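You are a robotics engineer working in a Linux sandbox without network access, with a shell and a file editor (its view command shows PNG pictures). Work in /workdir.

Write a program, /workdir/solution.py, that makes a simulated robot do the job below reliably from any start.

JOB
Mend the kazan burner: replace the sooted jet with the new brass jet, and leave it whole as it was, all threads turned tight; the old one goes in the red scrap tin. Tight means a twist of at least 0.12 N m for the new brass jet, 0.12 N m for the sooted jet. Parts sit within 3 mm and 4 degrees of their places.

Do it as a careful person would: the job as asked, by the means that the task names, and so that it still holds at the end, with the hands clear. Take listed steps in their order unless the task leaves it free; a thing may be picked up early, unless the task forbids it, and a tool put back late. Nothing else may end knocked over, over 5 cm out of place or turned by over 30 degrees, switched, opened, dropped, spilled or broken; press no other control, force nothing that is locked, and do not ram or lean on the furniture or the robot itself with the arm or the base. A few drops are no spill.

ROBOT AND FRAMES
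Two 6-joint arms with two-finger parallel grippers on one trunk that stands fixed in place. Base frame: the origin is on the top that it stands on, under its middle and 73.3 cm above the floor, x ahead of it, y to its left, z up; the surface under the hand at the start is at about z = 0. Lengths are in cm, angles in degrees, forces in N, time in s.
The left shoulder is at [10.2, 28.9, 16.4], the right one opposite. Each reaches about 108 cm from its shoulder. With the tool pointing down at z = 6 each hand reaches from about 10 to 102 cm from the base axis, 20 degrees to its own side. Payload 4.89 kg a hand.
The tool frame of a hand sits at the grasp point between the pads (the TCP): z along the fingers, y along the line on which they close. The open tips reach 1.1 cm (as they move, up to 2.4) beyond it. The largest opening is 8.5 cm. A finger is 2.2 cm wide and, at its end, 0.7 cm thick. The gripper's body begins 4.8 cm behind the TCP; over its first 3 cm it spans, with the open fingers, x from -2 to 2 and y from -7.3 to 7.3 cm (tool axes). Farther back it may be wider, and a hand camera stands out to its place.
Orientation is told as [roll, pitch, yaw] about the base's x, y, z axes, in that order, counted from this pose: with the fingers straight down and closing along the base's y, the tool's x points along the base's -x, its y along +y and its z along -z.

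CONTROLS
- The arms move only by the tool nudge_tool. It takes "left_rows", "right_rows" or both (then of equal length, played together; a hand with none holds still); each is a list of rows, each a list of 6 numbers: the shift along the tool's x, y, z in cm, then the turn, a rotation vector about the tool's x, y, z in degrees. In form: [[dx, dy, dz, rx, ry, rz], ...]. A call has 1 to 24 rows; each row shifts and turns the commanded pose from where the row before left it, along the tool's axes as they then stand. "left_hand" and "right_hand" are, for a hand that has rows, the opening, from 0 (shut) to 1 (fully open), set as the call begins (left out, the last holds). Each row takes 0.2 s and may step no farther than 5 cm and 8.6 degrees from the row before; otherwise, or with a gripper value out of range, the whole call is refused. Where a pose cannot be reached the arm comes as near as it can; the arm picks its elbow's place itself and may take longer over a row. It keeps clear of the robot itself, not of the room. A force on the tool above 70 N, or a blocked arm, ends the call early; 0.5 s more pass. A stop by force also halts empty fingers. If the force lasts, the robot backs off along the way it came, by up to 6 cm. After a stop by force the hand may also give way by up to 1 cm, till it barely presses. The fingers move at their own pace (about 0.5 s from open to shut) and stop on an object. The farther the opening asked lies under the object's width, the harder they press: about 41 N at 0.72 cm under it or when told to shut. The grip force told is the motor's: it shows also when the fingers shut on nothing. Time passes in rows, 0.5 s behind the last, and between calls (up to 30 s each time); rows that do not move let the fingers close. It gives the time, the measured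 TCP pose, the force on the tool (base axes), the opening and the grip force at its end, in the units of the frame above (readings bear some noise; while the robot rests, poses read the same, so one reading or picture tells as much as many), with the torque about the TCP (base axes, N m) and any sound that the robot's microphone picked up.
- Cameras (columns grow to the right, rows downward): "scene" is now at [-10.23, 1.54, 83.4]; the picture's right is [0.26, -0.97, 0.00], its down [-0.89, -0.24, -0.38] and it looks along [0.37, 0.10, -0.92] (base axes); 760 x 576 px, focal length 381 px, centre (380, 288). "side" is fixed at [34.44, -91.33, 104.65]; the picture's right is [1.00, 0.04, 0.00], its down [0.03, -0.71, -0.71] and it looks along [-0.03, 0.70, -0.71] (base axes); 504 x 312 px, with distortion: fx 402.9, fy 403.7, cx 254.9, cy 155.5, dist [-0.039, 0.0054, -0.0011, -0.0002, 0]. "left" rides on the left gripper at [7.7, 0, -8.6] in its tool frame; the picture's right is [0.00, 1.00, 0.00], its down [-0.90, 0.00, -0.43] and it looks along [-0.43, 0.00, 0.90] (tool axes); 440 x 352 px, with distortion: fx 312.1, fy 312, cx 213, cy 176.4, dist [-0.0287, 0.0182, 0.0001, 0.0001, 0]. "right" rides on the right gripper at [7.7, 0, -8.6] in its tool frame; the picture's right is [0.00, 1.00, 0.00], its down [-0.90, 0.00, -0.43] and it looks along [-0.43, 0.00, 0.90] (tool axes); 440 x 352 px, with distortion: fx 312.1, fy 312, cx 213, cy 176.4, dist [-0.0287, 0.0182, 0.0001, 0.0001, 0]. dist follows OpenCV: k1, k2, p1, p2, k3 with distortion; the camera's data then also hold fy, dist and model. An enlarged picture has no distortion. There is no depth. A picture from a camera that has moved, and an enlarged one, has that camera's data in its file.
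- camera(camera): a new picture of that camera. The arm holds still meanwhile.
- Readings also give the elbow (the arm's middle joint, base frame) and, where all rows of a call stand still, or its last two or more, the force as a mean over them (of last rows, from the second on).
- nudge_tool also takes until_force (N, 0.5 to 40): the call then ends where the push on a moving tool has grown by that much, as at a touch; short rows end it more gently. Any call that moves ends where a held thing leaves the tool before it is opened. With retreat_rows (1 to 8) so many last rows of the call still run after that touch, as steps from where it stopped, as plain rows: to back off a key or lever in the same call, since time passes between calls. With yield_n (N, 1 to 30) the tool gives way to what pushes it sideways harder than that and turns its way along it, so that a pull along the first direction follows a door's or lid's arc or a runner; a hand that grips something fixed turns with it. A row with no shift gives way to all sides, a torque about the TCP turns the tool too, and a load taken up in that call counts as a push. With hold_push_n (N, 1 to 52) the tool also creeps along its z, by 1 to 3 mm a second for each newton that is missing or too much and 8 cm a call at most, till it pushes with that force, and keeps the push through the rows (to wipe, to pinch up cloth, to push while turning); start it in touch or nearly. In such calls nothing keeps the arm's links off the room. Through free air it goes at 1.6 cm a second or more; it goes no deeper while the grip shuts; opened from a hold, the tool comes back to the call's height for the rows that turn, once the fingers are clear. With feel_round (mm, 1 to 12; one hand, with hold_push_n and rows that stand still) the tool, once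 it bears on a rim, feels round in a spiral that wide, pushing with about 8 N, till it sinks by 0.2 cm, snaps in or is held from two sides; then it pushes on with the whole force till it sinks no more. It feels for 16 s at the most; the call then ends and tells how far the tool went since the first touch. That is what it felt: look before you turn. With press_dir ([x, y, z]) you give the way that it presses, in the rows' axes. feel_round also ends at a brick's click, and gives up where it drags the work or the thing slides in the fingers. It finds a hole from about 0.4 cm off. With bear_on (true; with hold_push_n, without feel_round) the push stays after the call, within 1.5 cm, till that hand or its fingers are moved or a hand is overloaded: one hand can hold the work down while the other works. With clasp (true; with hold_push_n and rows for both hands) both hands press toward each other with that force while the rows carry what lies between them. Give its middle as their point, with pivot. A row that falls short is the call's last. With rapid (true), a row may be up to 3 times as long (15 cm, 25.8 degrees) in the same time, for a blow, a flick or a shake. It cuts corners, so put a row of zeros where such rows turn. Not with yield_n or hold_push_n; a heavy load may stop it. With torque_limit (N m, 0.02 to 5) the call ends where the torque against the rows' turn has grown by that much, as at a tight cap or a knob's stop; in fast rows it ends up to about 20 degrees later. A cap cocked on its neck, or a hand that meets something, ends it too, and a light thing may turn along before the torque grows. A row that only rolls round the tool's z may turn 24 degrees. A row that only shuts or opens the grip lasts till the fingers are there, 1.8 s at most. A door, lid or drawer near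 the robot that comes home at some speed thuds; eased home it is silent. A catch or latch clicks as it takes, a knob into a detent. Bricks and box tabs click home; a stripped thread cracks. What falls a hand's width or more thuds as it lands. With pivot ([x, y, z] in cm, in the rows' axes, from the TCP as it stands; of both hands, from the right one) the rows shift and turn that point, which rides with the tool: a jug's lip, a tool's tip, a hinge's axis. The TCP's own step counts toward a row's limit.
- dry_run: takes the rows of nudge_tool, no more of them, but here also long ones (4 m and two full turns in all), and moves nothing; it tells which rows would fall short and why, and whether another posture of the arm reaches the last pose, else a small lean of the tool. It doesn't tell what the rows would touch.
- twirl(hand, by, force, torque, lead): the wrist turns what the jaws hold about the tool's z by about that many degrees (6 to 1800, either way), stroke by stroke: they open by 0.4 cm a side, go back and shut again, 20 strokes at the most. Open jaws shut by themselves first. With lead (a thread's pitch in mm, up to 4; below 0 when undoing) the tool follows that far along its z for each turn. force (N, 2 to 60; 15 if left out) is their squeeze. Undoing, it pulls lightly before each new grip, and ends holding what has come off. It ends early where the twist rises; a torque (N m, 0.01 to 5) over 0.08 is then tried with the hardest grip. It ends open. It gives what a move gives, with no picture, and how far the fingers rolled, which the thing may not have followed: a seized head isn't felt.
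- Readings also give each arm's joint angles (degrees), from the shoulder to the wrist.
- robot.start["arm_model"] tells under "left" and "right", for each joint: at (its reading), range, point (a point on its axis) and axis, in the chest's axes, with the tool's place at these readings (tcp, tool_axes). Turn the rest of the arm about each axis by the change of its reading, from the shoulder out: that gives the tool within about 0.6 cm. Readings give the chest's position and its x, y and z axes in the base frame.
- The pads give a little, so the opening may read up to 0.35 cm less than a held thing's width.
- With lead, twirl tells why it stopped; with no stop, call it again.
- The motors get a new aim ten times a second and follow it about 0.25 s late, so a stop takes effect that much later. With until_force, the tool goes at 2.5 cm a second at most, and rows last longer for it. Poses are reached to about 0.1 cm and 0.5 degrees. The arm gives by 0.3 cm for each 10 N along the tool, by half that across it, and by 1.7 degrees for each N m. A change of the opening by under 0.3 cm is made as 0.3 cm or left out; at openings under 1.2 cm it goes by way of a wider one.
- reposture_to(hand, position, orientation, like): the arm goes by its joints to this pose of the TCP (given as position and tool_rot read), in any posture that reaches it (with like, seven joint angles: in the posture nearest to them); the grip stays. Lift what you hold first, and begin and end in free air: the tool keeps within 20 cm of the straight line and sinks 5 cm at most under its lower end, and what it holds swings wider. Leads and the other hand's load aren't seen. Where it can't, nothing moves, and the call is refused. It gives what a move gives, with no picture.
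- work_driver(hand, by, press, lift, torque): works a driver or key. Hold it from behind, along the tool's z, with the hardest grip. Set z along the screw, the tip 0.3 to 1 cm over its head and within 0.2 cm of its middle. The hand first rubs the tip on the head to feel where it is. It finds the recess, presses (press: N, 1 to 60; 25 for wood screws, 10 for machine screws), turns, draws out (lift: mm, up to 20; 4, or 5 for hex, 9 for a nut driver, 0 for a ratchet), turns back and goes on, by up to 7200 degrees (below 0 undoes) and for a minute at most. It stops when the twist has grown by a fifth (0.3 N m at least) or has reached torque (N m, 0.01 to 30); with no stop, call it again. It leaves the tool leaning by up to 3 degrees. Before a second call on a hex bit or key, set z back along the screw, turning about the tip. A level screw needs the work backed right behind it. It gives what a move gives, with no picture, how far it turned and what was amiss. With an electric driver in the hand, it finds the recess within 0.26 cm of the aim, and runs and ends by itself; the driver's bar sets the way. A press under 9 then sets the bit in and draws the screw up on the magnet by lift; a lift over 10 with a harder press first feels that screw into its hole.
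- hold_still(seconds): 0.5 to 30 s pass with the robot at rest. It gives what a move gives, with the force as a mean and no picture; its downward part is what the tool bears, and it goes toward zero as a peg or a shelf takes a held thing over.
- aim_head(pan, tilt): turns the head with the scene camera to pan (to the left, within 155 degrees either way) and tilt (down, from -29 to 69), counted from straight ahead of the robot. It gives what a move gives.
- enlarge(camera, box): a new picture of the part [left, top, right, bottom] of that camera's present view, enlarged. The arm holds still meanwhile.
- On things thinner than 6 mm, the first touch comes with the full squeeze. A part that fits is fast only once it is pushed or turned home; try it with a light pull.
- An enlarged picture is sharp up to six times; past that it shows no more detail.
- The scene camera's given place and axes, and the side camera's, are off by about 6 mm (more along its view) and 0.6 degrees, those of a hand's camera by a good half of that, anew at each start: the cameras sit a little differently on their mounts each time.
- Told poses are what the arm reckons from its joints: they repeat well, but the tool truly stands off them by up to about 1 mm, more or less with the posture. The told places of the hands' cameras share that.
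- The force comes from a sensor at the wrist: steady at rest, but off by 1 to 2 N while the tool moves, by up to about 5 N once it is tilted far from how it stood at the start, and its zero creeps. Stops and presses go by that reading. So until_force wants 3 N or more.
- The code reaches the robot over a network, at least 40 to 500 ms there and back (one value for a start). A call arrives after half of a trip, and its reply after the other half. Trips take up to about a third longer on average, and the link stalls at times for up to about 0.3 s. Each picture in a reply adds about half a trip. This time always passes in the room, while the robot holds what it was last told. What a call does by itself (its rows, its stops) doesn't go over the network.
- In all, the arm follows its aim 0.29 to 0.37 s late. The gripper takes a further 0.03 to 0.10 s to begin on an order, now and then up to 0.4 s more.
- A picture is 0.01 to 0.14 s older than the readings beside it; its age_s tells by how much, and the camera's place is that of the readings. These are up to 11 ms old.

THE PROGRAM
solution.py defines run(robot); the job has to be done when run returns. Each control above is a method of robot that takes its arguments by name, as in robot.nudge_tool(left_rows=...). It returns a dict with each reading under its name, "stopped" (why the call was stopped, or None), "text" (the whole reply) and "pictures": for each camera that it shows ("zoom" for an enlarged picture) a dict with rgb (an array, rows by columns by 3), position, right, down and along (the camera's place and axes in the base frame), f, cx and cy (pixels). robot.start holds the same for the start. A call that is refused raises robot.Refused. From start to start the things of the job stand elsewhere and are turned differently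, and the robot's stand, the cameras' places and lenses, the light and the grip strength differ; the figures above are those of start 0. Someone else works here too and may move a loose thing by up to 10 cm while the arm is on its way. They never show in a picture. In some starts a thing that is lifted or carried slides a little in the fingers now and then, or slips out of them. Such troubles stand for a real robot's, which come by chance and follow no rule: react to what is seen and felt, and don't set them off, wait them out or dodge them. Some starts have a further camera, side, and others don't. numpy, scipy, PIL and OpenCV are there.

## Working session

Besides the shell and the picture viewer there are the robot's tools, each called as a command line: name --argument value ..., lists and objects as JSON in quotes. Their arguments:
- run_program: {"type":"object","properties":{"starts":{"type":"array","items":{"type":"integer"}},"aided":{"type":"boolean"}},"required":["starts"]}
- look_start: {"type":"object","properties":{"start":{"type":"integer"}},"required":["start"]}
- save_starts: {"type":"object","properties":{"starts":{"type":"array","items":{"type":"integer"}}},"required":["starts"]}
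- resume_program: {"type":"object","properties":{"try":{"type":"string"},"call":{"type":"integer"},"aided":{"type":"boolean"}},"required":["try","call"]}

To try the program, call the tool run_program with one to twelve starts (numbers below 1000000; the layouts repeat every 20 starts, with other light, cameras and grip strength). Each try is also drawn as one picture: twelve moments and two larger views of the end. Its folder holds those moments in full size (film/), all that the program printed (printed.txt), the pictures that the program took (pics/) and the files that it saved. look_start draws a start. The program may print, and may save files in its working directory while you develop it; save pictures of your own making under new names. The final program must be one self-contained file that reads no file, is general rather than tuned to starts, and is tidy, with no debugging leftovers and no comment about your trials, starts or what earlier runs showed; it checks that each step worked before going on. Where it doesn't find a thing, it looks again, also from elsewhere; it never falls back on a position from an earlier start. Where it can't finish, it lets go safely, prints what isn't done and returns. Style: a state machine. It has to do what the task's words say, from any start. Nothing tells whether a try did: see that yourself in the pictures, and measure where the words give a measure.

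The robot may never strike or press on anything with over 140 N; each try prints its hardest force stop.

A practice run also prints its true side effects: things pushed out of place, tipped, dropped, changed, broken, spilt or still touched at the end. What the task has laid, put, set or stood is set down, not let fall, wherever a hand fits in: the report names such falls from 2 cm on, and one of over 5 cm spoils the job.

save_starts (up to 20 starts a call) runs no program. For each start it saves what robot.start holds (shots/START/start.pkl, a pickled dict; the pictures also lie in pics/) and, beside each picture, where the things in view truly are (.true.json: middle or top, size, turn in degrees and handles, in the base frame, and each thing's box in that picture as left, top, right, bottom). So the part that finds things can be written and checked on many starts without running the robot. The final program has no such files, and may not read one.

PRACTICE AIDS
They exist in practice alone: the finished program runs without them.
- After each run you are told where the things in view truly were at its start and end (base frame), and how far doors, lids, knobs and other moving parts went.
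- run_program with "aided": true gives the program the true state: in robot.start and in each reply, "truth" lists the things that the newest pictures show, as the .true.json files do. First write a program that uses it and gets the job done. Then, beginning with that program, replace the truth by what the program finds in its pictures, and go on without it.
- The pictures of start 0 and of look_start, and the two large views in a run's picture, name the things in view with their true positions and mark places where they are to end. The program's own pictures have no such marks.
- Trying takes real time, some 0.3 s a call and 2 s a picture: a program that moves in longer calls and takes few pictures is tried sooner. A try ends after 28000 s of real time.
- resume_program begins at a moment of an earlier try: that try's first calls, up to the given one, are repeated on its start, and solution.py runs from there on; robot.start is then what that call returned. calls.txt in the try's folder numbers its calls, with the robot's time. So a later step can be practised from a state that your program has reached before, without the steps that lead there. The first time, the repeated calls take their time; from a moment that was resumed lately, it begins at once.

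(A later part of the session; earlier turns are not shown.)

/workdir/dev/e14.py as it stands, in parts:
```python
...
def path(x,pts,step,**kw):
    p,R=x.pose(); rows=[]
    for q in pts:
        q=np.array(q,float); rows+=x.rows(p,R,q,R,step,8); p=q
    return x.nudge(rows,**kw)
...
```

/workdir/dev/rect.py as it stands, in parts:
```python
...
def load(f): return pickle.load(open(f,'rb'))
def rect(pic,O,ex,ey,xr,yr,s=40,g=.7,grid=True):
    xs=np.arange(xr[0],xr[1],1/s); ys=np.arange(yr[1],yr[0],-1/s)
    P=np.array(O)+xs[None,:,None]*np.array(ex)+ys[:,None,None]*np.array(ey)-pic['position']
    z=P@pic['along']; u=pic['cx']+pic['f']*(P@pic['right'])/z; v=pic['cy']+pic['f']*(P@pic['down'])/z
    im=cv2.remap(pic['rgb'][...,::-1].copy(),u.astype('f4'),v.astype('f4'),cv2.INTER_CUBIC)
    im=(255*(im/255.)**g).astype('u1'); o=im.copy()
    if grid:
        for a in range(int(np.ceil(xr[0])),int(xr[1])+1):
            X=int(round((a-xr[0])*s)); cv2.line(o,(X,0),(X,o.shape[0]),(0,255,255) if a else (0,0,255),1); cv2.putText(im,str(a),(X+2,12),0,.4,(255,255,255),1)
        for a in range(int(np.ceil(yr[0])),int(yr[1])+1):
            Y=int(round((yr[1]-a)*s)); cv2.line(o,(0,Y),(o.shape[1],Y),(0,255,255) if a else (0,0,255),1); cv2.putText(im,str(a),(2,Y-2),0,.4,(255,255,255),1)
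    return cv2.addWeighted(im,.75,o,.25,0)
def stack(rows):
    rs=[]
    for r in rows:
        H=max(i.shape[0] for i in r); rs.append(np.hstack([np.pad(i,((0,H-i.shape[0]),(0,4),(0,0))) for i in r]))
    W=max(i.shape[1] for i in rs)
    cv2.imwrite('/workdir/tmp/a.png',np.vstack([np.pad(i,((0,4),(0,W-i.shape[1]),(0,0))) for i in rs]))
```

View /workdir/tmp/a.png

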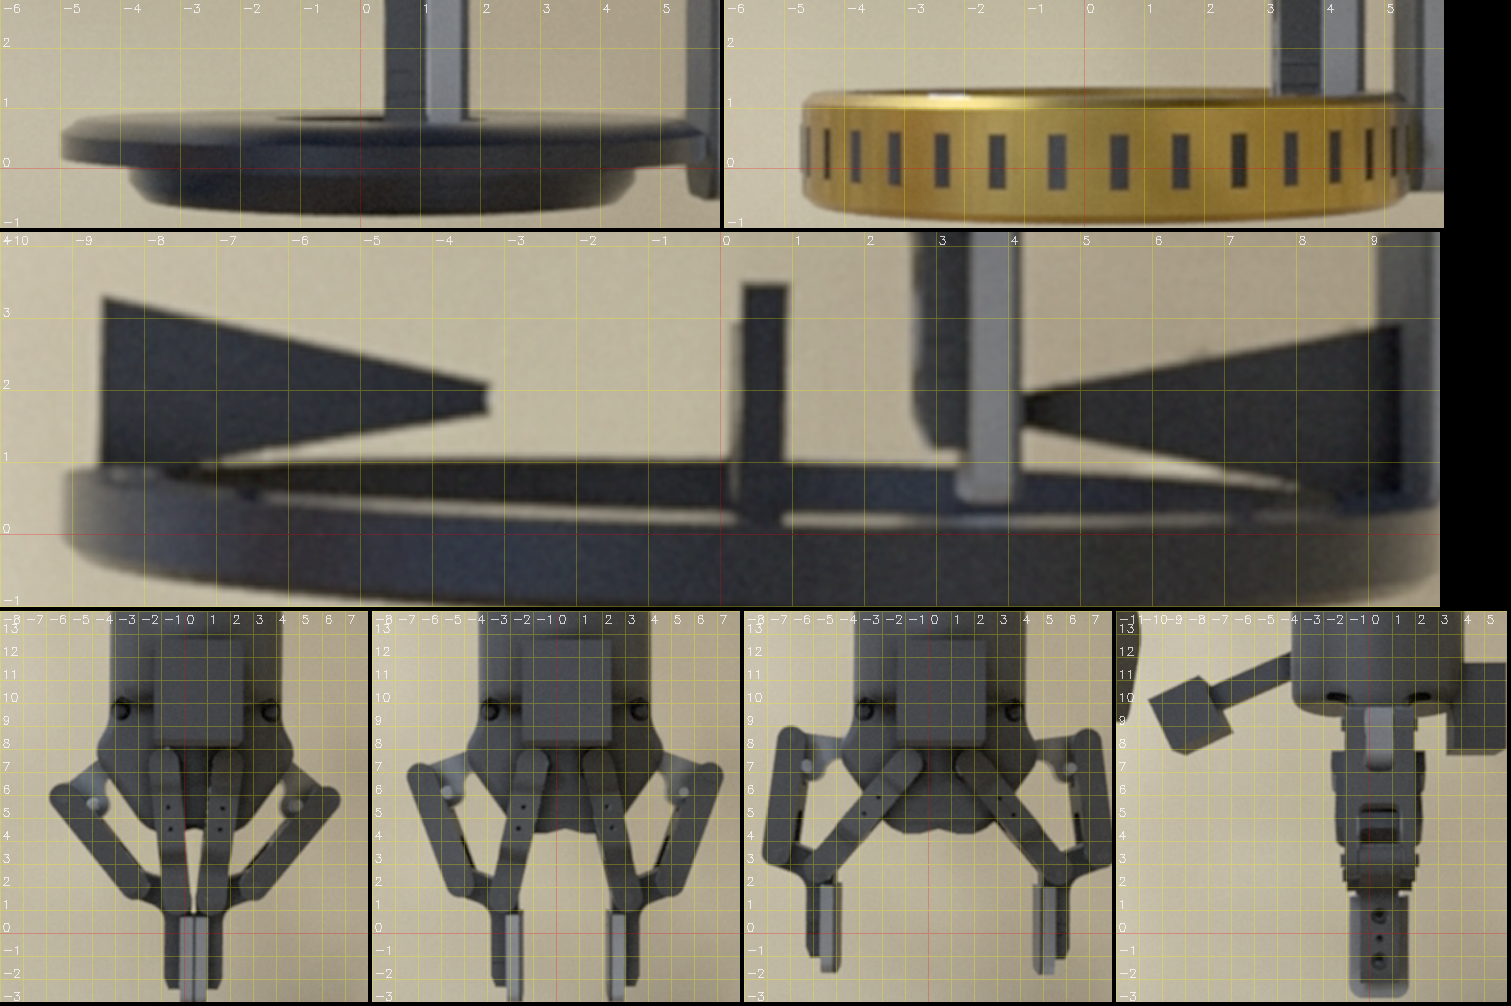

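```bash
cd /workdir; python3 - <<'E'
import sys; sys.path.insert(0,'dev')
from rect import *
d='runs/019_start1/'; e='runs/016_start1/'
B=np.array([37,15,0.]); q=2**-.5
b0=load(d+'b0.pkl'); b1=load(d+'b1.pkl')
a=rect(b0,B+.4*np.array([q,q,0]),[-q,q,0],[0,0,1],(4,11),(-1,14.5),40,.5)
a2=rect(b1,B+.4*np.array([-q,q,0]),[q,q,0],[0,0,1],(4,11),(-1,14.5),40,.5)
c=rect(b0,B,[1,0,0],[0,0,1],(-4.5,4.5),(-2,9),50,.5)
t=rect(load(e+'base0.pkl'),B+[0,0,.6],[1,0,0],[0,1,0],(-9,9),(-11.5,9),30,.6)
h=rect(load(e+'head2.pkl'),[52,32,0],[0,1,0],[0,0,1],(-6.5,6.5),(-3,13),30,.8)
h0=rect(load(e+'head0.pkl'),[52,32,7.8],[1,0,0],[0,1,0],(-6.5,6.5),(-1,6.5),60,.8)
f0=rect(load(e+'flame0.pkl'),[36,41.9,1.8],[1,0,0],[0,1,0],(-6,6),(-1,6.5),60,.8)
stack([[a,a2,c,t],[h,h0],])
E
```

```text
(no output)
```

View /workdir/tmp/a.png

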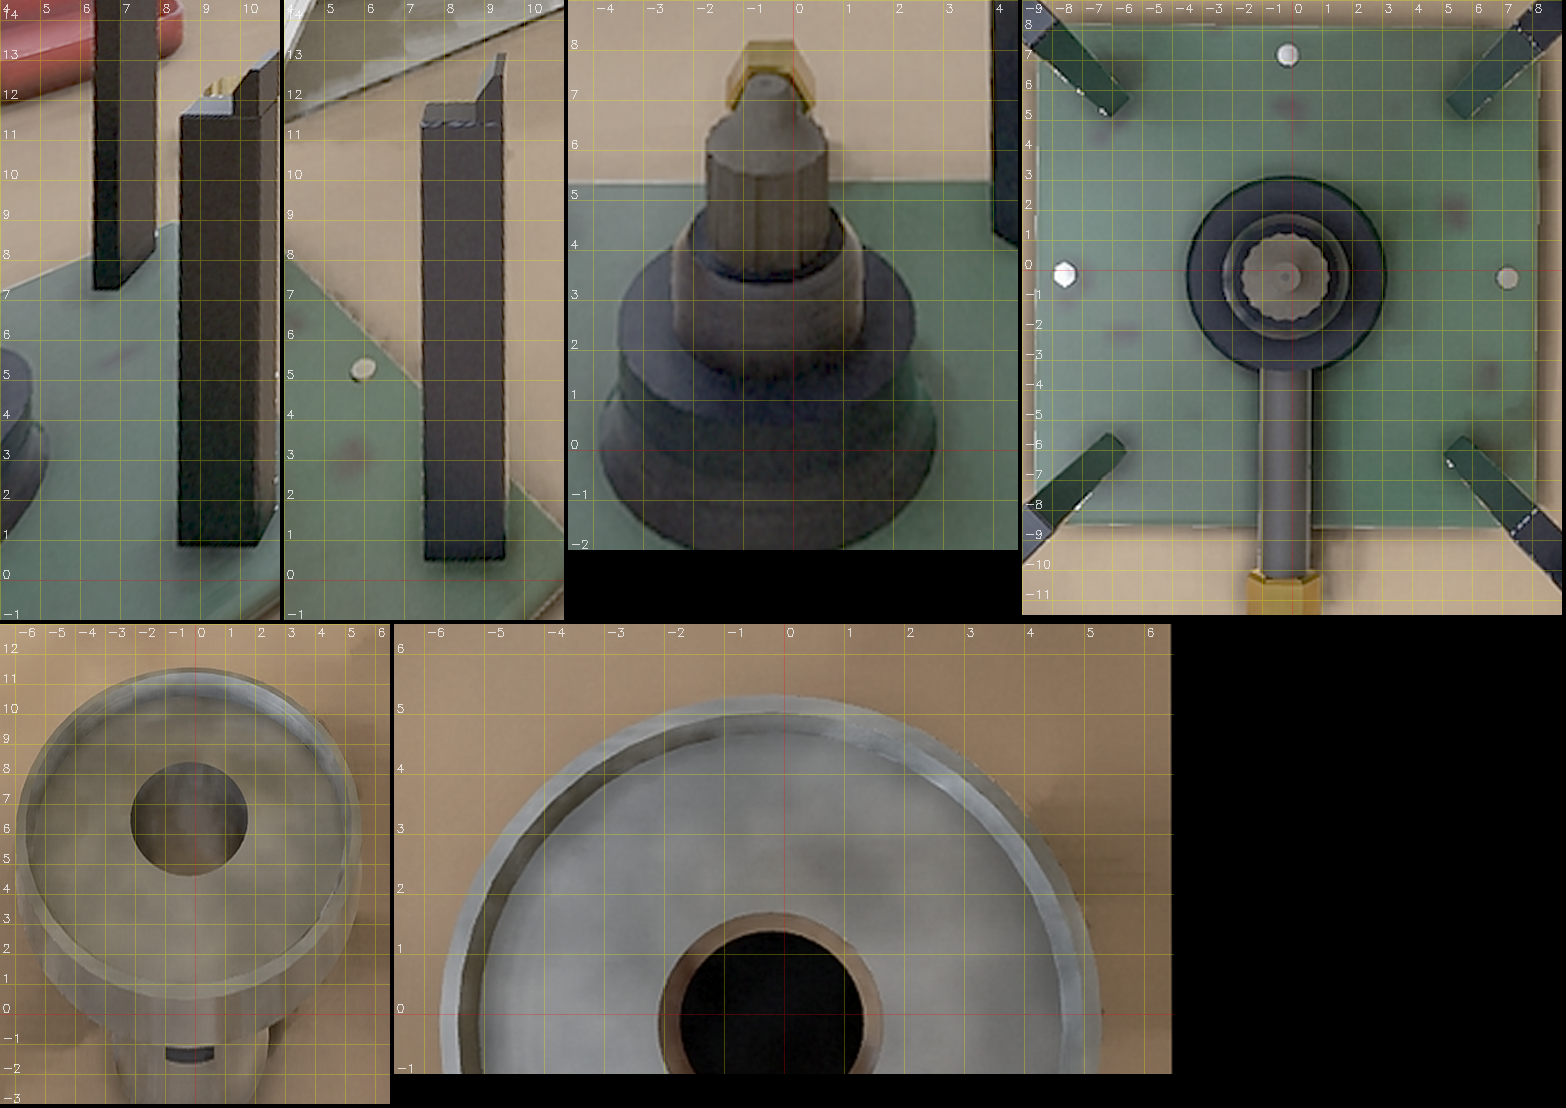

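```bash
cd /workdir; python3 - <<'E'
import pickle,cv2,numpy as np,glob
def load(f): return pickle.load(open(f,'rb'))
def feat(rgb):
    l=np.log(cv2.GaussianBlur(rgb.astype('f4'),(0,0),1)+6); return np.dstack([l[...,0]-l[...,1],l[...,2]-l[...,1],l.mean(2)])
fs=[f'runs/015_start{k}/sv{j}.pkl' for k,j in ((3,0),(5,1),(9,0),(11,1),(12,0),(16,1))]+['runs/019_start1/h_head.pkl','runs/019_start1/h_cap.pkl']+[f'runs/016_start1/{n}.pkl' for n in ('head0','head2','flame2','soot2','jet1','base2')]
out=[]
for f in fs:
    p=load(f); F=feat(p['rgb']); m=(F[...,0]>.1)&(F[...,0]<.35)&(F[...,1]<-.1)&(F[...,1]>-.35)&(F[...,2]>4.2)
    T=np.median(F[m],0); print(f[5:],T.round(3), np.percentile(F[m],[10,90],axis=0).round(2).ravel())
    D=F-T; im=np.clip(128+np.dstack([D[...,1]*400,0*D[...,0],D[...,0]*400]),0,255).astype('u1')
    out.append(np.vstack([cv2.resize(p['rgb'][...,::-1],(220,176)),cv2.resize(im,(220,176))]))
cv2.imwrite('tmp/a.png',np.vstack([np.hstack(out[:7]),np.hstack(out[7:])]))
E
```

```text
015_start3/sv0.pkl [ 0.215 -0.229  4.515] [ 0.19 -0.25  4.32  0.23 -0.19  4.65]
015_start5/sv1.pkl [ 0.201 -0.244  4.679] [ 0.18 -0.28  4.5   0.22 -0.22  4.83]
015_start9/sv0.pkl [ 0.166 -0.11   4.571] [ 0.16 -0.12  4.42  0.17 -0.1   4.76]
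015_start11/sv1.pkl [ 0.234 -0.265  4.942] [ 0.21 -0.3   4.72  0.26 -0.23  5.1 ]
015_start12/sv0.pkl [ 0.225 -0.262  4.741] [ 0.12 -0.29  4.46  0.24 -0.22  4.86]
015_start16/sv1.pkl [ 0.156 -0.208  4.564] [ 0.14 -0.24  4.39  0.17 -0.19  4.76]
019_start1/h_head.pkl [ 0.189 -0.237  4.808] [ 0.16 -0.28  4.49  0.22 -0.2   5.01]
019_start1/h_cap.pkl [ 0.197 -0.245  4.797] [ 0.17 -0.27  4.52  0.22 -0.21  4.96]
016_start1/head0.pkl [ 0.199 -0.236  4.65 ] [ 0.18 -0.28  4.51  0.22 -0.21  4.81]
016_start1/head2.pkl [ 0.201 -0.249  4.658] [ 0.18 -0.28  4.42  0.22 -0.22  4.89]
016_start1/flame2.pkl [ 0.2   -0.235  4.453] [ 0.19 -0.28  4.31  0.22 -0.21  4.66]
016_start1/soot2.pkl [ 0.165 -0.208  5.11 ] [ 0.14 -0.22  4.95  0.17 -0.19  5.26]
016_start1/jet1.pkl [ 0.178 -0.223  4.776] [ 0.17 -0.24  4.48  0.2  -0.21  4.86]
016_start1/base2.pkl [ 0.177 -0.226  4.755] [ 0.16 -0.26  4.48  0.21 -0.2   4.88]
```

View /workdir/tmp/a.png

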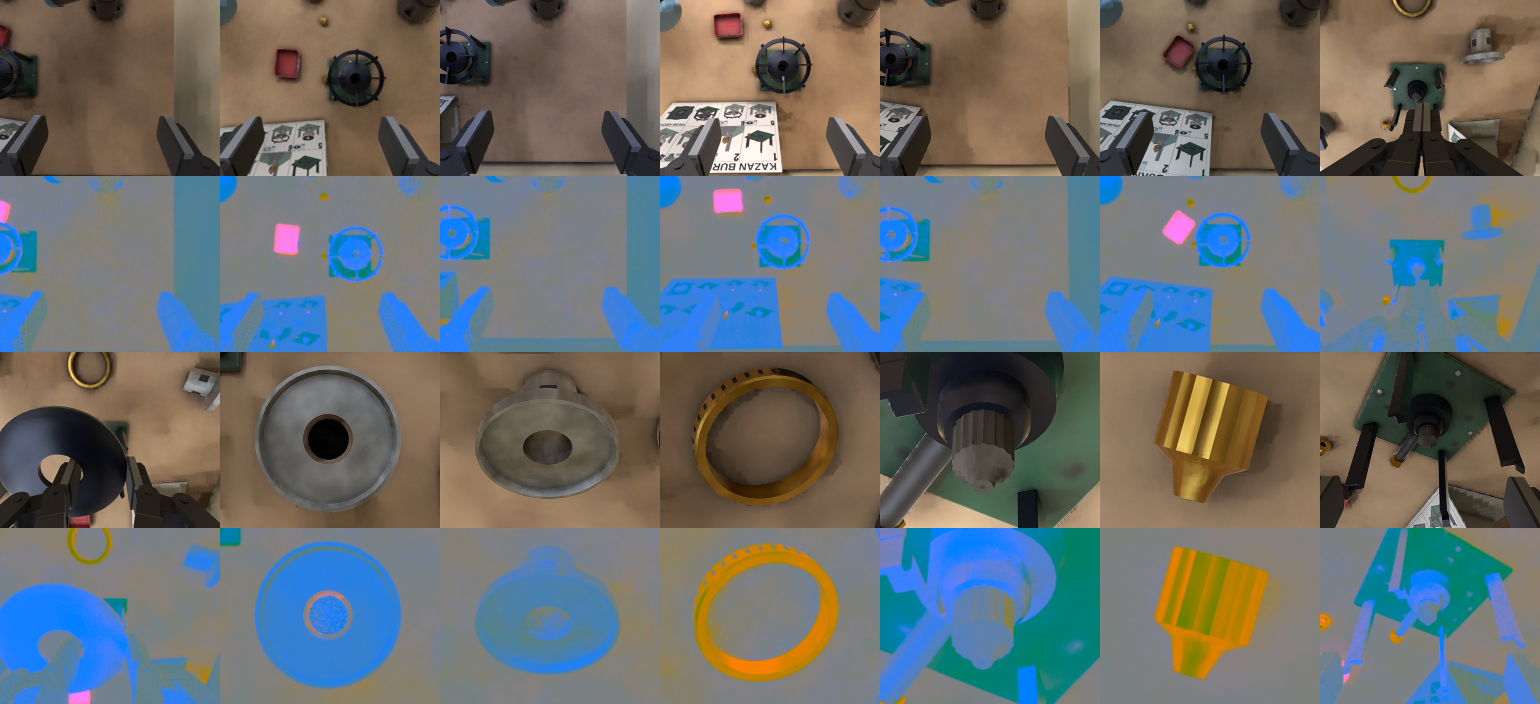

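```bash
cd /workdir; mkdir -p src; cat > src/s1_geom.py <<'E'
"""Mends the kazan burner: strips it, swaps the sooted jet for the brass one and builds it up again.

The left arm does the work and its hand camera does the looking. Every thing is found by fitting
its model to pictures, before it is taken and again after it is put down, and the next step is
always chosen from what was last seen. Lengths are in cm, angles in degrees, forces in N.
"""
import functools
import itertools
from collections import Counter, namedtuple

import cv2
import numpy as np
from scipy import ndimage
from scipy.spatial.transform import Rotation

# ------------------------------------------------------------------------------------ geometry

X, Y, Z = np.eye(3)
DOWN = np.diag([-1.0, 1.0, -1.0])


def length(v):
    return np.linalg.norm(v, axis=-1)


def unit(v):
    return v / np.maximum(length(v), 1e-9)[..., None]


def turn(vector):
    """Rotation matrix of a rotation vector in degrees."""
    return Rotation.from_rotvec(vector, degrees=True).as_matrix()


def turn_vector(matrix):
    return Rotation.from_matrix(matrix).as_rotvec(degrees=True)


def lean_vector(axis):
    """The least rotation that takes the upward direction to this axis."""
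    side = np.cross(Z, axis)
    angle = np.degrees(np.arctan2(length(side), axis[2]))
    return angle * (unit(side) if length(side) > 1e-6 else Y)


def bearing(v):
    return np.degrees(np.arctan2(v[1], v[0]))


def heading(angle):
    return np.array([np.cos(np.radians(angle)), np.sin(np.radians(angle)), 0.0])


def wrapped(angle, period=360.0):
    return (angle + period / 2) % period - period / 2


def step_up(value, edge, softness):
    """A soft step from 0 to 1 at the edge."""
    return 0.5 + 0.5 * np.tanh((value - edge) / softness)


class Pose:
    def __init__(self, p=(0, 0, 0), R=np.eye(3)):
        self.p, self.R = np.array(p, float), np.array(R, float)

    def __matmul__(self, other):
        return Pose(self.world(other.p), self.R @ other.R)

    def __add__(self, shift):
        return Pose(self.p + shift, self.R)

    def inverse(self):
        return Pose(-self.p @ self.R, self.R.T)

    def world(self, points):
        return points @ self.R.T + self.p

    def local(self, points):
        return (points - self.p) @ self.R

    def turned(self, vector, about):
        return Pose(about + turn(vector) @ (self.p - about), turn(vector) @ self.R)

    @property
    def axis(self):
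        return self.R[:, 2]

    @property
    def tilt(self):
        return np.degrees(np.arccos(np.clip(self.R[2, 2], -1, 1)))

    @property
    def yaw(self):
        return bearing((turn(-lean_vector(self.axis)) @ self.R)[:, 0])


def along(start, end, spacing):
    """Evenly spread points between two points, the ends left out."""
    count = max(1, int(np.ceil(length(end - start) / spacing)))
    return start + np.outer((np.arange(count) + 0.5) / count, end - start)


def box(r0, r1, z0, z1):
    return [(r0, z0), (r1, z0), (r1, z1), (r0, z1)]


class Outline:
    """A counter-clockwise polygon in (r, z), with its signed distance kept as a raster."""
    STEP, MARGIN = 0.05, 3.0

    def __init__(self, corners):
        self.corners = np.array(corners, float)
        self.sides = list(zip(self.corners, np.roll(self.corners, -1, 0)))
        self.normals = np.array([unit(np.array([b[1] - a[1], a[0] - b[0]])) for a, b in self.sides])
        self.low = self.corners.min(0) - self.MARGIN
        columns, rows = ((self.corners.max(0) + self.MARGIN - self.low) / self.STEP).astype(int)
        inside = np.zeros((rows, columns), np.uint8)
        cv2.fillPoly(inside, [np.int32((self.corners - self.low) / self.STEP * 16)], 1, shift=4)
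        to_in, to_out = (cv2.distanceTransform(m, cv2.DIST_L2, 5) for m in (1 - inside, inside))
        self.raster = (to_in - to_out + inside) * self.STEP

    def distance(self, r, z):
        u, v = (r - self.low[0]) / self.STEP, (z - self.low[1]) / self.STEP
        i, j = np.clip(u, 0, self.raster.shape[1] - 1), np.clip(v, 0, self.raster.shape[0] - 1)
        near = self.raster[(j + 0.5).astype(int), (i + 0.5).astype(int)]
        return near + np.hypot(u - i, v - j) * self.STEP

    def rim(self, spacing):
        return np.vstack([self.corners] + [along(a, b, spacing) for a, b in self.sides])


class Turned:
    """An outline swept round the z axis. Corners at r = -1 close it across the axis."""
    FACETS = 48

    def __init__(self, corners, spacing=0.5):
        self.outline, self.spacing = Outline(corners), spacing

    def distance(self, p):
        return self.outline.distance(np.hypot(p[..., 0], p[..., 1]), p[..., 2])

    def skin(self):
        return np.array([r * heading(a) + z * Z for r, z in self.outline.rim(self.spacing) if r > 0
                         for a in np.linspace(0, 360, int(6.3 * r / self.spacing) + 2)[1:]])

    def edges(self):
        """Rows of point, tangent, the normals of the two faces that meet there, and sharpness."""
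        outline, half = self.outline, 180 / self.FACETS
        for angle in np.arange(self.FACETS) * 2 * half:
            def spun(v, offset=0.0):
                return v[0] * heading(angle + offset) + v[1] * Z
            for k, (a, b) in enumerate(outline.sides):
                before, normal = outline.normals[k - 1], outline.normals[k]
                if a[0] > 0:
                    yield (spun(a), heading(angle + 90), spun(before), spun(normal),
                           before @ normal < 0.8)
                if normal[0] > 0.3:
                    for point in along(a, b, 0.25):
                        yield spun(point), unit(spun(b - a)), spun(normal, -half), spun(normal, half), False


class Slabs:
    """An outline given a thickness, standing upright at each of some bearings."""

    def __init__(self, corners, thickness, bearings=(0,), spacing=0.5):
        self.outline, self.half, self.spacing = Outline(corners), thickness / 2, spacing
        self.frames = [turn(angle * Z) for angle in bearings]

    def distance(self, p):
        nearest = np.inf
        for frame in self.frames:
            q = p @ frame
            a, b = self.outline.distance(q[..., 0], q[..., 2]), np.abs(q[..., 1]) - self.half
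            nearest = np.minimum(nearest, np.where((a > 0) & (b > 0), np.hypot(a, b), np.maximum(a, b)))
        return nearest

    def skin(self):
        low, high = self.outline.corners.min(0), self.outline.corners.max(0)
        face = np.mgrid[low[0]:high[0]:self.spacing, low[1]:high[1]:self.spacing].reshape(2, -1).T
        face = face[self.outline.distance(*face.T) < -self.spacing / 3]
        across = np.linspace(-self.half, self.half, int(2 * self.half / self.spacing) + 2)
        points = [(r, y, z) for r, z in self.outline.rim(self.spacing) for y in across]
        points += [(r, y, z) for r, z in face for y in (-self.half, self.half)]
        return np.vstack([np.array(points) @ frame.T for frame in self.frames])

    def edges(self):
        for frame, sign in itertools.product(self.frames, (-1, 1)):
            plane, face = frame[:, [0, 2]], sign * frame[:, 1]
            for (a, b), normal in zip(self.outline.sides, self.outline.normals):
                for point in along(a, b, 0.6):
                    yield plane @ point + self.half * face, unit(plane @ (b - a)), face, plane @ normal, True


class Shape:
    """A solid made of pieces: its distance field, points on its skin, and its edges."""

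    def __init__(self, *pieces):
        self.pieces = pieces
        skins = [piece.skin() for piece in pieces]
        self.skin = np.vstack(skins)
        self.grain = np.repeat([piece.spacing for piece in pieces], [len(s) for s in skins])
        self.middle = (self.skin.min(0) + self.skin.max(0)) / 2 * Z
        self.radius = length(self.skin - self.middle).max()

    def distance(self, p):
        return np.min([piece.distance(p) for piece in self.pieces], axis=0)

    @functools.cached_property
    def edges(self):
        rows = [row for piece in self.pieces for row in piece.edges()]
        return [np.array(column) for column in zip(*rows)]

    @functools.cached_property
    def core(self):
        """Points spread through the inside."""
        points = np.random.default_rng(0).uniform(self.skin.min(0), self.skin.max(0), (6000, 3))
        return points[self.distance(points) < -0.12][:120]


class Body(namedtuple('Body', 'shape pose')):
    """A shape at a pose."""

    @property
    def middle(self):
        return self.pose.world(self.shape.middle)

    @property
    def skin(self):
        return self.pose.world(self.shape.skin)

    def distance(self, points):
        """Exact near the body, and a lower bound far from it."""
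        distance = length(points - self.middle) - self.shape.radius
        near = distance < 4
        if near.any():
            distance[near] = self.shape.distance(self.pose.local(points[near]))
        return distance


def nearest(bodies, points):
    """Distance of each point from the nearest of the bodies."""
    return np.min([np.full(points.shape[:-1], np.inf)] + [b.distance(points) for b in bodies], axis=0)

E
cat > src/s2_models.py <<'E'

# -------------------------------------------------------------------------------------- models

def tip_reach(opening):
    """How far the fingertips stand beyond the TCP."""
    return np.interp(opening, [0, 1.3, 3.5, 4.5, 6, 8.5], [2.42, 2.45, 2.31, 2.19, 1.9, 1.09])


@functools.lru_cache(maxsize=None)
def hand_shape(opening):
    """The gripper with its camera and the wrist behind it, in the tool frame."""
    y, tip, both = opening / 2, tip_reach(opening), (90, 270)
    knee = -6.2 - 0.3 * opening
    finger = [(y, tip - 4.2), (y + 1.35, tip - 4.2), (y + 1.35, tip - 0.7), (y + 0.7, tip - 0.55),
              (y + 0.7, tip), (y, tip)]
    links = [(0.5, -9), (6.4, knee - 0.9), (6.9, knee + 0.6), (y + 3, tip - 4.4), (y + 1.3, tip - 4.1),
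             (y, tip - 4.1), (0.5, -4.8)]
    return Shape(Slabs(finger, 2.2, both, 0.45), Slabs(links, 3.8, both, 0.9),
                 Slabs(box(0, 4.2, -10, -4.8), 4.0, both, 1.6),
                 Slabs([(3, -12.8), (8.6, -11.4), (9.9, -9.9), (8.3, -8.1), (6.5, -9)], 2.8, spacing=1.0),
                 Slabs(box(-5.3, -3, -12.3, -8.1), 3.6, spacing=1.2),
                 Turned([(-1, -30), (4.6, -30), (4.6, -17), (3.9, -16), (3.9, -9.8), (-1, -9.8)], 2.5))


class Grip(namedtuple('Grip', 'tool opening width lean')):
    """The tool's pose in a thing's frame, the opening to come with and the width to end at."""


def grips(radius, height, depth, width, slack, leans=(0,), pitch=15):
    """Grips that close along a radius, at a point which the fingertips pass by the depth."""
    found = []
    for angle, lean, flip in itertools.product(range(0, 360, pitch), leans, (0, 180)):
        axes = turn((angle - 90) * Z) @ turn(lean * Y) @ DOWN @ turn(flip * Z)
        point = radius * heading(angle) + height * Z + (depth - tip_reach(width)) * axes[:, 2]
        if radius or angle < 180 or lean % 180:
            found.append(Grip(Pose(point, axes), round(width + slack, 1), width, abs(lean)))
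    return found


class Model:
    """What is known of a kind of thing. Its frame is at the middle of its foot, z along its axis.

    seat is the height of its foot on the burner, rests are the tilts at which it lies on a table,
    and symmetry is the turn about its axis that leaves it as it was (0 for any).
    """

    def __init__(self, name, shape, colour, seat=None, holds=(), rests=(0, 180), symmetry=0):
        self.name, self.shape, self.colour, self.seat = name, shape, colour, seat
        self.grips, self.rests, self.symmetry = holds, rests, symmetry

    def resting(self, place, axes):
        """The pose with these axes that lies on the table with its middle over the place."""
        middle = axes @ self.shape.middle
        return Pose((place[0] - middle[0], place[1] - middle[1], -(self.shape.skin @ axes[2]).min()), axes)

    def overturned(self, pose):
        across = unit(np.cross(pose.axis, Z)) if 20 < pose.tilt < 160 else pose.R[:, 0]
        return pose.turned(180 * across, pose.world(self.shape.middle))


BASE = Shape(
    Slabs(box(-8.3, 8.3, 0, 0.6), 16.6, spacing=0.8),
    Slabs([(7.75, 0.6), (9.85, 0.6), (9.85, 13.1), (9.65, 13.1), (9.2, 11.8), (7.75, 11.8)], 0.8,
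          (45, 135, 225, 315)),
    Turned([(-1, 0.6), (3.3, 0.6), (3.3, 1.3), (3, 1.5), (3, 3), (1.85, 3), (1.85, 4.3), (1.55, 4.6),
            (0.4, 4.6), (0.4, 5.5), (-1, 5.5)]),
    Slabs(box(3, 9.6, 1, 2.6), 1.6),
    Slabs(box(9.6, 11.2, 0.7, 2.9), 2.2))
PIPE_NUT = np.array([10.3, 0, 2.4])

RING = Model(
    'support ring',
    Shape(Turned(box(7.6, 9, 0, 1)),
          Slabs([(7.6, 1), (9, 1), (9, 3.4), (3.6, 2.3), (3.6, 1.9)], 0.5, (0, 90, 180, 270))),
    'dark', 11.8, grips(6.3, 2.1, 1.3, 5.4, 1.4, (0, -15, 15), 90), symmetry=90)
CAP = Model(
    'flame cap',
    Shape(Turned([(1.8, 0), (3.9, 0), (4.15, 0.2), (4.15, 0.65), (5.3, 0.65), (5.3, 1), (5.1, 1.15),
                  (1.8, 1.3)])),
    'dark', 11.1, grips(3.37, 0.8, 0.6, 3.88, 1.2))
FLAME_RING = Model(
    'flame ring',
    Shape(Turned([(4.4, 0), (4.85, 0), (5, 0.15), (5, 1.65), (4.85, 1.8), (4.4, 1.8), (4.2, 1.6),
                  (4.2, 0.2)])),
    'brass', 10.0, grips(4.53, 0.9, 0.55, 0.9, 1.5, (0, 180)), rests=(0, 90))
HEAD = Model(
    'burner head',
    Shape(Turned([(1.9, 0), (2.7, 0), (2.7, 6.2), (5.6, 6.2), (5.6, 7.8), (5.3, 7.8), (5.1, 7), (1.9, 7)])),
    'grey', 3.0,
    grips(3.58, 7, 1.7, 3.88, 1.4) + grips(0, 2.2, 1.3, 5.4, 1.8, (115, 125, 140, 180)),
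    rests=(0, 65.5, 180))
JET = Shape(Turned([(0.5, 0), (1.19, 0), (1.19, 1.85), (0.7, 2.1), (0.4, 3), (-1, 3), (-1, 1.2), (0.5, 1.2)], 0.3))
JET_GRIPS = (grips(0, 1.1, 0.7, 2.35, 1.4) + grips(0, 1.2, 0.3, 2.35, 1.6, (45,))
             + grips(0, 1.0, 0.75, 2.35, 1.6, (90,)) + grips(0, 1.0, 0.55, 2.35, 1.6, (70, 110)))
NEW_JET = Model('new brass jet', JET, 'brass', 4.6, JET_GRIPS, rests=(0, 90))
OLD_JET = Model('sooted jet', JET, 'grey', 4.6, JET_GRIPS, rests=(0, 90))
TIN = Model(
    'scrap tin',
    Shape(Slabs([(-5.5, 0), (5.5, 0), (5.5, 2.5), (5.1, 2.5), (5.1, 0.4), (-5.1, 0.4), (-5.1, 2.5), (-5.5, 2.5)], 9),
          Slabs(box(4.1, 4.5, 0, 2.5), 11, (90, 270))),
    'red', rests=(0,), symmetry=180)
TIN_FLOOR = 0.4
STACK = [HEAD, FLAME_RING, CAP, RING]

E
cat > src/s3_vision.py <<'E'

# -------------------------------------------------------------------------------------- vision

def log_colour(rgb):
    """Redness, blueness and brightness, in which light and colour cast only add a constant."""
    r, g, b = cv2.split(np.log(cv2.GaussianBlur(np.float32(rgb), (0, 0), 1.1) + 6))
    return np.dstack([r - g, b - g, (r + g + b) / 3])


def commonest_colour(colours, start=None):
    """The peak of the colours' spread, or the peak nearest to a given colour."""
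    colours = colours[::3, ::3].reshape(-1, 3)
    if start is None:
        counts, red, blue = np.histogram2d(*colours[:, :2].T, 60, [(-0.6, 0.6)] * 2)
        i, j = np.unravel_index(ndimage.gaussian_filter(counts, 1).argmax(), counts.shape)
        start = np.array([red[i], blue[j], 0])
    near = length(colours[:, :2] - start[:2]) < 0.05
    return np.median(colours[near], 0) if near.mean() > 0.08 else start


class Eye:
    """What is learnt about the hand camera: how it truly sits on its mount, and the table's colour."""
    DOUBT = np.array([0.4] * 3 + [np.radians(0.4)] * 3)

    def __init__(self):
        self.error, self.table = np.zeros(6), None

    @property
    def offset(self):
        return Pose(self.error[:3], turn(np.degrees(self.error[3:])))


class View:
    """An undistorted picture, with the camera's place and the hand that may be in it."""

    def __init__(self, picture, eye, hand):
        axes = np.column_stack([picture[key] for key in ('right', 'down', 'along')])
        self.told = Pose(picture['position'], Rotation.from_matrix(axes).as_matrix())
        self.eye, self.hand = eye, hand
        self.focus, self.centre = picture['f'], np.array([picture['cx'], picture['cy']])
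        self.size = np.array(picture['rgb'].shape[1::-1])
        self.tone = cv2.GaussianBlur(np.sqrt(np.float32(picture['rgb']) + 4), (0, 0), 1.0)
        colours = log_colour(picture['rgb'])
        table = commonest_colour(colours, eye.table)
        if eye.table is None:
            eye.table = table
        red, blue, light = cv2.split(np.float32(colours - table))
        plain = np.maximum(step_up(-red, 0.06, 0.02), step_up(blue, 0.13, 0.03)) * step_up(-red, -0.2, 0.05)
        green = step_up(-red - blue / 2, 0.24, 0.05)
        self.share = {
            'table': step_up(-np.hypot(red / 0.06, blue / 0.13), -1, 0.25) * step_up(light, -1.1, 0.2),
            'brass': step_up(-blue, 0.19, 0.05) * step_up(-red, -0.35, 0.05),
            'red': step_up(red + blue, 0.3, 0.08),
            'grey': plain * (1 - green) * step_up(light - blue, -1.3, 0.25),
            'dark': np.maximum(plain * step_up(blue - light, 0.5, 0.2), step_up(-light, 1.2, 0.15)) * (1 - green)}

    @property
    def camera(self):
        return self.told @ self.eye.offset

    def project(self, points):
        """Pixels of points, and the pixels that a centimetre spans at each."""
        local = self.camera.local(points)
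        scale = self.focus / np.maximum(local[..., 2], 1)
        return local[..., :2] * scale[..., None] + self.centre, scale

    def rays(self, pixels):
        flat = (pixels - self.centre) / self.focus
        return np.column_stack([flat, np.ones(len(flat))]) @ self.camera.R.T

    def holds(self, pixels, margin=0):
        return ((pixels >= margin) & (pixels <= self.size - 1 - margin)).all(-1)

    def read(self, image, points):
        """The image's values where the points show, and 0 for points outside the picture."""
        pixels = self.project(points)[0]
        u, v = np.moveaxis(np.clip(pixels + 0.5, 0, self.size - 1).astype(int), -1, 0)
        return image[v, u] * self.holds(pixels)

    def uncovered(self, bodies, margin):
        """1 at the pixels that show neither these bodies nor the hand."""
        mask = np.ones(self.size[::-1], np.uint8)
        for body in [self.hand, *bodies]:
            ahead = self.camera.local(body.skin)[:, 2] > 4
            pixels, scale = self.project(body.skin[ahead])
            for pixel, size in zip(pixels, scale * (0.5 * body.shape.grain[ahead] + margin)):
                cv2.circle(mask, (int(pixel[0]), int(pixel[1])), int(size + 1), 0, -1)
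        return mask

    def visible_edges(self, body, others):
        """The body's edges in sight: points, tangents, outward directions, and which are its contour."""
        points, tangents, first, second, sharp = body.shape.edges
        sight = unit(body.pose.local(self.camera.p) - points)
        a, b = (first * sight).sum(1) > 0, (second * sight).sum(1) > 0
        keep = np.flatnonzero((a != b) | (a & sharp))
        keep = keep[self.holds(self.project(body.pose.world(points[keep]))[0], 6)]
        outward = unit(first[keep] + second[keep])
        rays = (points[keep] + 0.06 * outward)[:, None] + sight[keep, None] * np.arange(0.2, 11, 0.3)[:, None]
        clear = body.shape.distance(rays).min(1) > 0
        keep, outward = keep[clear], outward[clear]
        rays = body.pose.world(points[keep, None] + sight[keep, None] * np.geomspace(0.4, 40, 50)[:, None])
        clear = (nearest(others, rays).min(1) > 0.02) & (self.hand.distance(rays).min(1) > 0.15)
        keep, outward = keep[clear], outward[clear]
        return points[keep], tangents[keep], outward, (a != b)[keep]

    def match(self, edges, pose, colour, reach):
        """Seeks each edge across itself. Gives the points, the planes they were seen in, and how clearly."""
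        points, tangents, outward, contour = edges
        points = pose.world(points)
        pixels, scale = self.project(points)
        run = unit(self.project(points + 0.01 * tangents @ pose.R.T)[0] - pixels)
        across = run[:, ::-1] * [1, -1]
        across *= np.where(((self.project(points + 0.01 * outward @ pose.R.T)[0] - pixels) * across).sum(1) < 0,
                           -1, 1)[:, None]
        spread, side = max(reach * scale.mean(), 1.2), int(np.clip(0.14 * scale.mean(), 2, 5))
        taps = np.arange(-int(2.5 * spread) - side - 1, int(2.5 * spread) + side + 2)
        lines = np.float32(pixels[:, None] + taps[:, None] * across[:, None])
        tone, share = (cv2.remap(image, lines, None, cv2.INTER_LINEAR, borderMode=cv2.BORDER_REPLICATE)
                       for image in (self.tone, self.share[colour]))
        contrast = length(np.gradient(tone, axis=1))[:, side:-side]
        inside, outside, taps = share[:, :-2 * side], share[:, 2 * side:], taps[side:-side]
        fitting = inside * np.where(contour[:, None], 1 - 0.6 * outside, 0.4 * outside)
        peak = (contrast >= np.roll(contrast, 1, 1)) & (contrast >= np.roll(contrast, -1, 1))
        clarity = peak * fitting * np.tanh(contrast / 0.3)
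        best = (clarity * np.sqrt(contrast) * np.exp(-0.5 * (taps / spread) ** 2))[:, 1:-1].argmax(1) + 1
        rows = np.arange(len(best))
        before, top, after = (contrast[rows, best + k] for k in (-1, 0, 1))
        offset = taps[best] + np.clip(0.5 * (after - before) / np.maximum(2 * top - before - after, 1e-6), -1, 1)
        seen = pixels + offset[:, None] * across
        return points, unit(np.cross(self.rays(seen), self.rays(seen + run))), clarity[rows, best], scale


Sighting = namedtuple('Sighting', 'pose agreement support')


def fit(model, pose, views, others, reach=0.6, level=False, calibrate=False):
    """Draws a model's edges onto those in the pictures.

    With level, its height and tilt stay as they are. With calibrate, the camera's mount is solved too.
    agreement is the share of its contour that was found; support counts its inner edges as well.
    """
    eye, edges = views[0].eye, None
    agreement = support = 0.0
    for count, scope in enumerate(np.geomspace(reach, 0.06, 9)):
        body = Body(model.shape, pose)
        if count in (0, 3, 6):
            edges = [view.visible_edges(body, others) for view in views]
        rows, misses, weights, found, contour = [], [], [], [], []
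        for view, visible in zip(views, edges):
            if len(visible[0]) < 8:
                continue
            points, planes, clarity, scale = view.match(visible, pose, model.colour, scope)
            camera = view.camera
            miss = (planes * (points - camera.p)).sum(1)
            rows.append(np.hstack([planes, np.cross(points - body.middle, planes), -planes @ camera.R,
                                   -np.cross(points - camera.p, planes) @ camera.R]))
            misses.append(miss)
            blur = 0.04 + 0.5 / scale
            weights.append(clarity / (1 + (miss / np.maximum(scope, blur)) ** 2) / blur ** 2)
            found.append(np.minimum(1, 3 * clarity) * np.exp(-0.5 * (miss / (1.5 * blur)) ** 2))
            contour.append(visible[3])
        if not rows:
            return Sighting(pose, 0.0, 0.0)
        rows, misses, weights, found, contour = map(np.concatenate, (rows, misses, weights, found, contour))
        agreement, support = found[contour].sum() / max(contour.sum(), 20), found.mean()
        stiffness = np.diag([1.0] * 3 + [30.0] * 3 + list(30 / eye.DOUBT ** 2 if calibrate else [1e12] * 6))
        if level:
            stiffness[[2, 3, 4], [2, 3, 4]] = 1e12
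        if not model.symmetry:
            stiffness[3:6, 3:6] += 1e9 * np.outer(pose.axis, pose.axis)
        pull = np.concatenate([np.zeros(6), eye.error * calibrate])
        change = -np.linalg.solve(rows.T @ (rows * weights[:, None]) + stiffness,
                                  rows.T @ (weights * misses) + stiffness @ pull)
        pose = pose.turned(np.degrees(change[3:6]), body.middle) + change[:3]
        if calibrate:
            eye.error = eye.error + change[6:]
    return Sighting(pose, agreement, support)


class FloorPlan:
    """Where the table is bare of anything but the known things, as a signed distance."""
    LOW, HIGH = np.array([-10, -70]), np.array([100, 100])

    def __init__(self, views, bodies):
        cells = np.moveaxis(np.mgrid[self.LOW[0]:self.HIGH[0], self.LOW[1]:self.HIGH[1], 0:1], 0, -1)[:, :, 0]
        bare, seen, framed = np.zeros((3,) + cells.shape[:2], bool)
        for view in views:
            open_view = view.uncovered(bodies, 0.8)
            bare |= view.read(view.share['table'] * open_view, cells) > 0.5
            seen |= view.read(open_view, cells) > 0
            framed |= view.read(view.uncovered([], 0.5), cells) > 0
        free = bare | (framed & ~seen)
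        free = ndimage.binary_closing(ndimage.binary_opening(free, np.ones((2, 2))), np.ones((6, 6)))
        labels, _ = ndimage.label(free)
        free = ndimage.binary_fill_holes(labels == np.bincount(labels[free]).argmax())
        self.raster = ndimage.distance_transform_edt(free) - ndimage.distance_transform_edt(~free)

    def distance(self, points):
        cells = np.clip(points[..., :2] - self.LOW + 0.5, 0, self.HIGH - self.LOW - 1).astype(int)
        return self.raster[cells[..., 0], cells[..., 1]]


class Cloud:
    """How strongly the pictures say that a colour fills each small cube of the space over the table."""
    STEP = 0.5

    def __init__(self, colour, views, bodies, plan, low, high):
        self.low = np.array([*low, -1.0])
        cubes = np.moveaxis(np.mgrid[low[0]:high[0]:self.STEP, low[1]:high[1]:self.STEP, -1:19:self.STEP], 0, -1)
        total, count = 0.0, 0.0
        for view in views:
            usable = view.uncovered(bodies, 0.15)
            if plan is not None:
                rays = view.rays(np.mgrid[:view.size[1], :view.size[0]][::-1].reshape(2, -1).T)
                ground = view.camera.p - rays * (view.camera.p[2] / np.minimum(rays[:, 2:], -0.01))
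                usable = usable * (plan.distance(ground).reshape(usable.shape) > 0)
            vote = np.where(usable, 2 * view.share[colour] - 1, -view.share['table'])
            total, count = total + view.read(vote, cubes), count + view.read(usable, cubes)
        self.value = total / np.maximum(count, max(1.5, 0.6 * len(views)))
        likely = self.value > 0
        self.value[likely] -= 2 * (nearest(bodies, cubes[likely]) < -0.1)
        self.value[:, :, :2] = -1
        self.seeds = cubes[self.value > max(0.2, 0.6 * self.value.max())]

    def score(self, shape, places, axes):
        points = places[:, None] + np.einsum('nij,kj->nki', axes, shape.core)
        cubes = np.clip((points - self.low) / self.STEP + 0.5, 0, np.array(self.value.shape) - 1).astype(int)
        return self.value[cubes[..., 0], cubes[..., 1], cubes[..., 2]].mean(1)

    def poses(self, model, attitudes=None, height=None, wanted=3):
        """The best few poses of a model: in any attitude, or in given ones at a given foot height."""
        if not len(self.seeds):
            return []
        shape, random, count = model.shape, np.random.default_rng(1), 15000
        if attitudes is None:
            axes = turn(random.normal(0, 50, (count, 3)) * [1, 1, 3])
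            freedom = np.ones(3), np.ones(3)
        else:
            axes = turn(random.uniform(0, 360, (count, 1)) * Z) @ turn(attitudes * Y)
            freedom = X + Y, Z
        inner = np.einsum('nij,nj->ni', axes, shape.core[random.integers(len(shape.core), size=count)])
        places = self.seeds[random.integers(len(self.seeds), size=count)] - inner
        if attitudes is not None:
            places[:, 2] = height
        best = np.argsort(-self.score(shape, places, axes))[:60]
        places, axes = places[best], axes[best]
        for size in np.geomspace(1.2, 0.15, 10):
            jitter = random.normal(0, size, (len(best), 30, 2, 3)) * freedom
            jitter[:, 0] = 0
            new_axes = turn(jitter[:, :, 1].reshape(-1, 3) * 45 / shape.radius) @ np.repeat(axes, 30, 0)
            new_places = ((places + axes @ shape.middle)[:, None] + jitter[:, :, 0]).reshape(-1, 3)
            new_places -= new_axes @ shape.middle
            scores = self.score(shape, new_places, new_axes).reshape(-1, 30)
            best = scores.argmax(1) + 30 * np.arange(len(scores))
            places, axes, scores = new_places[best], new_axes[best], scores.max(1)
        chosen = []
        for k in np.argsort(-scores):
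            pose = Pose(places[k], axes[k])
            if scores[k] > 0.15 and all(length(pose.p - c.p) > 1.5 or pose.axis @ c.axis < 0.93 for c in chosen):
                chosen.append(pose)
        return chosen[:wanted]

E
cat > dev/off.py <<'E'
import sys,pickle,glob,time
sys.path.insert(0,'/workdir/dev')
for f in sorted(glob.glob('/workdir/src/s*.py')): exec(compile(open(f).read(),f,'exec'))
import rect as RC
def load(f): return pickle.load(open(f,'rb'))
def mkview(f,eye,w=8.5):
    p=load(f) if isinstance(f,str) else f
    if 'dist' in p and p['dist'] is not None and np.any(p['dist']):
        K=np.array([[p['f'],0,p['cx']],[0,p.get('fy',p['f']),p['cy']],[0,0,1]]); p=dict(p,rgb=cv2.undistort(p['rgb'],K,np.array(p['dist'])))
    v=View(p,eye,Body(hand_shape(p.get('w',w)),Pose(*p['tcp']))); v.rgb=p['rgb']; return v
def draw(v,items,g=.6,s=1,others=()):
    im=cv2.resize((255*(v.rgb[...,::-1]/255.)**g).astype('u1'),None,fx=s,fy=s,interpolation=cv2.INTER_CUBIC)
    for shape,pose in items:
        pts,_,_,c=v.visible_edges(Body(shape,pose),list(others))
        for (a,b),k in zip(v.project(pose.world(pts))[0],c):
            cv2.circle(im,(int(((a+.5)*s-.5)*16),int(((b+.5)*s-.5)*16)),14,(0,255,0) if k else (255,0,255),-1,cv2.LINE_AA,4)
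    return im
def grid(ims,cols,mw=1800):
    ims=[i if i.ndim==3 else np.dstack([np.uint8(np.clip(i,0,1)*255)]*3) for i in ims]
    RC.stack([ims[k:k+cols] for k in range(0,len(ims),cols)]); o=cv2.imread('/workdir/tmp/a.png')
    if o.shape[1]>mw: cv2.imwrite('/workdir/tmp/a.png',cv2.resize(o,None,fx=mw/o.shape[1],fy=mw/o.shape[1],interpolation=cv2.INTER_AREA))
def sp(s):
    p=s.pose if hasattr(s,'pose') else s
    return '%s tilt %.1f yaw %.1f'%(np.round(p.p,2),p.tilt,p.yaw)+(' ag %.2f su %.2f'%s[1:3] if hasattr(s,'pose') else '')
E
python3 - <<'E'
import time; t=time.time()
exec(open('dev/off.py').read()); print('load',time.time()-t)
p=load('runs/015_start3/cal0.pkl'); print({k:v for k,v in p.items() if k not in('rgb','tcp')})
for M in STACK+[NEW_JET,TIN]: print(M.name,len(M.shape.skin),len(M.shape.edges[0]),len(M.shape.core),len(M.grips))
print(len(hand_shape(8.5).skin))
ims=[]
for k in (3,5,9,11,12,16):
    d=f'runs/015_start{k}/'; eye=Eye(); sv=[mkview(d+f'sv{j}.pkl',eye) for j in (0,1,2)]; cal=[mkview(d+f'cal{j}.pkl',eye) for j in range(4)]
    tr=load(d+'truth.pkl'); tr=tr if isinstance(tr,list) else tr['things']
    t=time.time(); c=Cloud('dark',sv,[],None,(5,-40),(70,70)); ps=c.poses(RING,0,11.8); t1=time.time()-t
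    s=fit(RING,ps[0],sv,[],level=True); s2=fit(RING,s.pose,cal,[],1.0,level=True,calibrate=True)
    print(k,[x['centre'] for x in tr if 'support' in x['name']],sp(ps[0]),'|',sp(s),'|',sp(s2),eye.error[:3].round(2),np.degrees(eye.error[3:]).round(2),'%.1f %.1f'%(t1,time.time()-t-t1))
    print('    free',sp(fit(RING,s2.pose,cal,[],.3)),'| cap',sp(fit(CAP,s2.pose+[0,0,-.7],cal,[Body(RING.shape,s2.pose)],.3)))
    if k in(3,9): ims+=[draw(v,[(RING.shape,s2.pose)]) for v in cal]+[cal[0].share['dark'],cal[3].share['dark'],sv[1].share['table'],sv[1].share['brass']]
grid(ims,4)
E
```

```text
load 0.4589996337890625
{'position': array([37.05,  4.86, 42.43]), 'right': array([-0.0021,  1.    ,  0.0032]), 'down': array([ 1.    ,  0.0021, -0.0037]), 'along': array([-0.0037,  0.0032, -1.    ]), 'f': 474.8, 'cx': 220.7, 'cy': 173.6, 'age_s': 0.043}
burner head 2357 1920 120 216
flame ring 1175 768 120 96
flame cap 1377 768 120 48
support ring 2082 584 120 24
new brass jet 474 1008 120 216
scrap tin 2228 160 120 0
1582Traceback (most recent call last):
  File "<stdin>", line 9, in <module>
KeyError: 'things'
```

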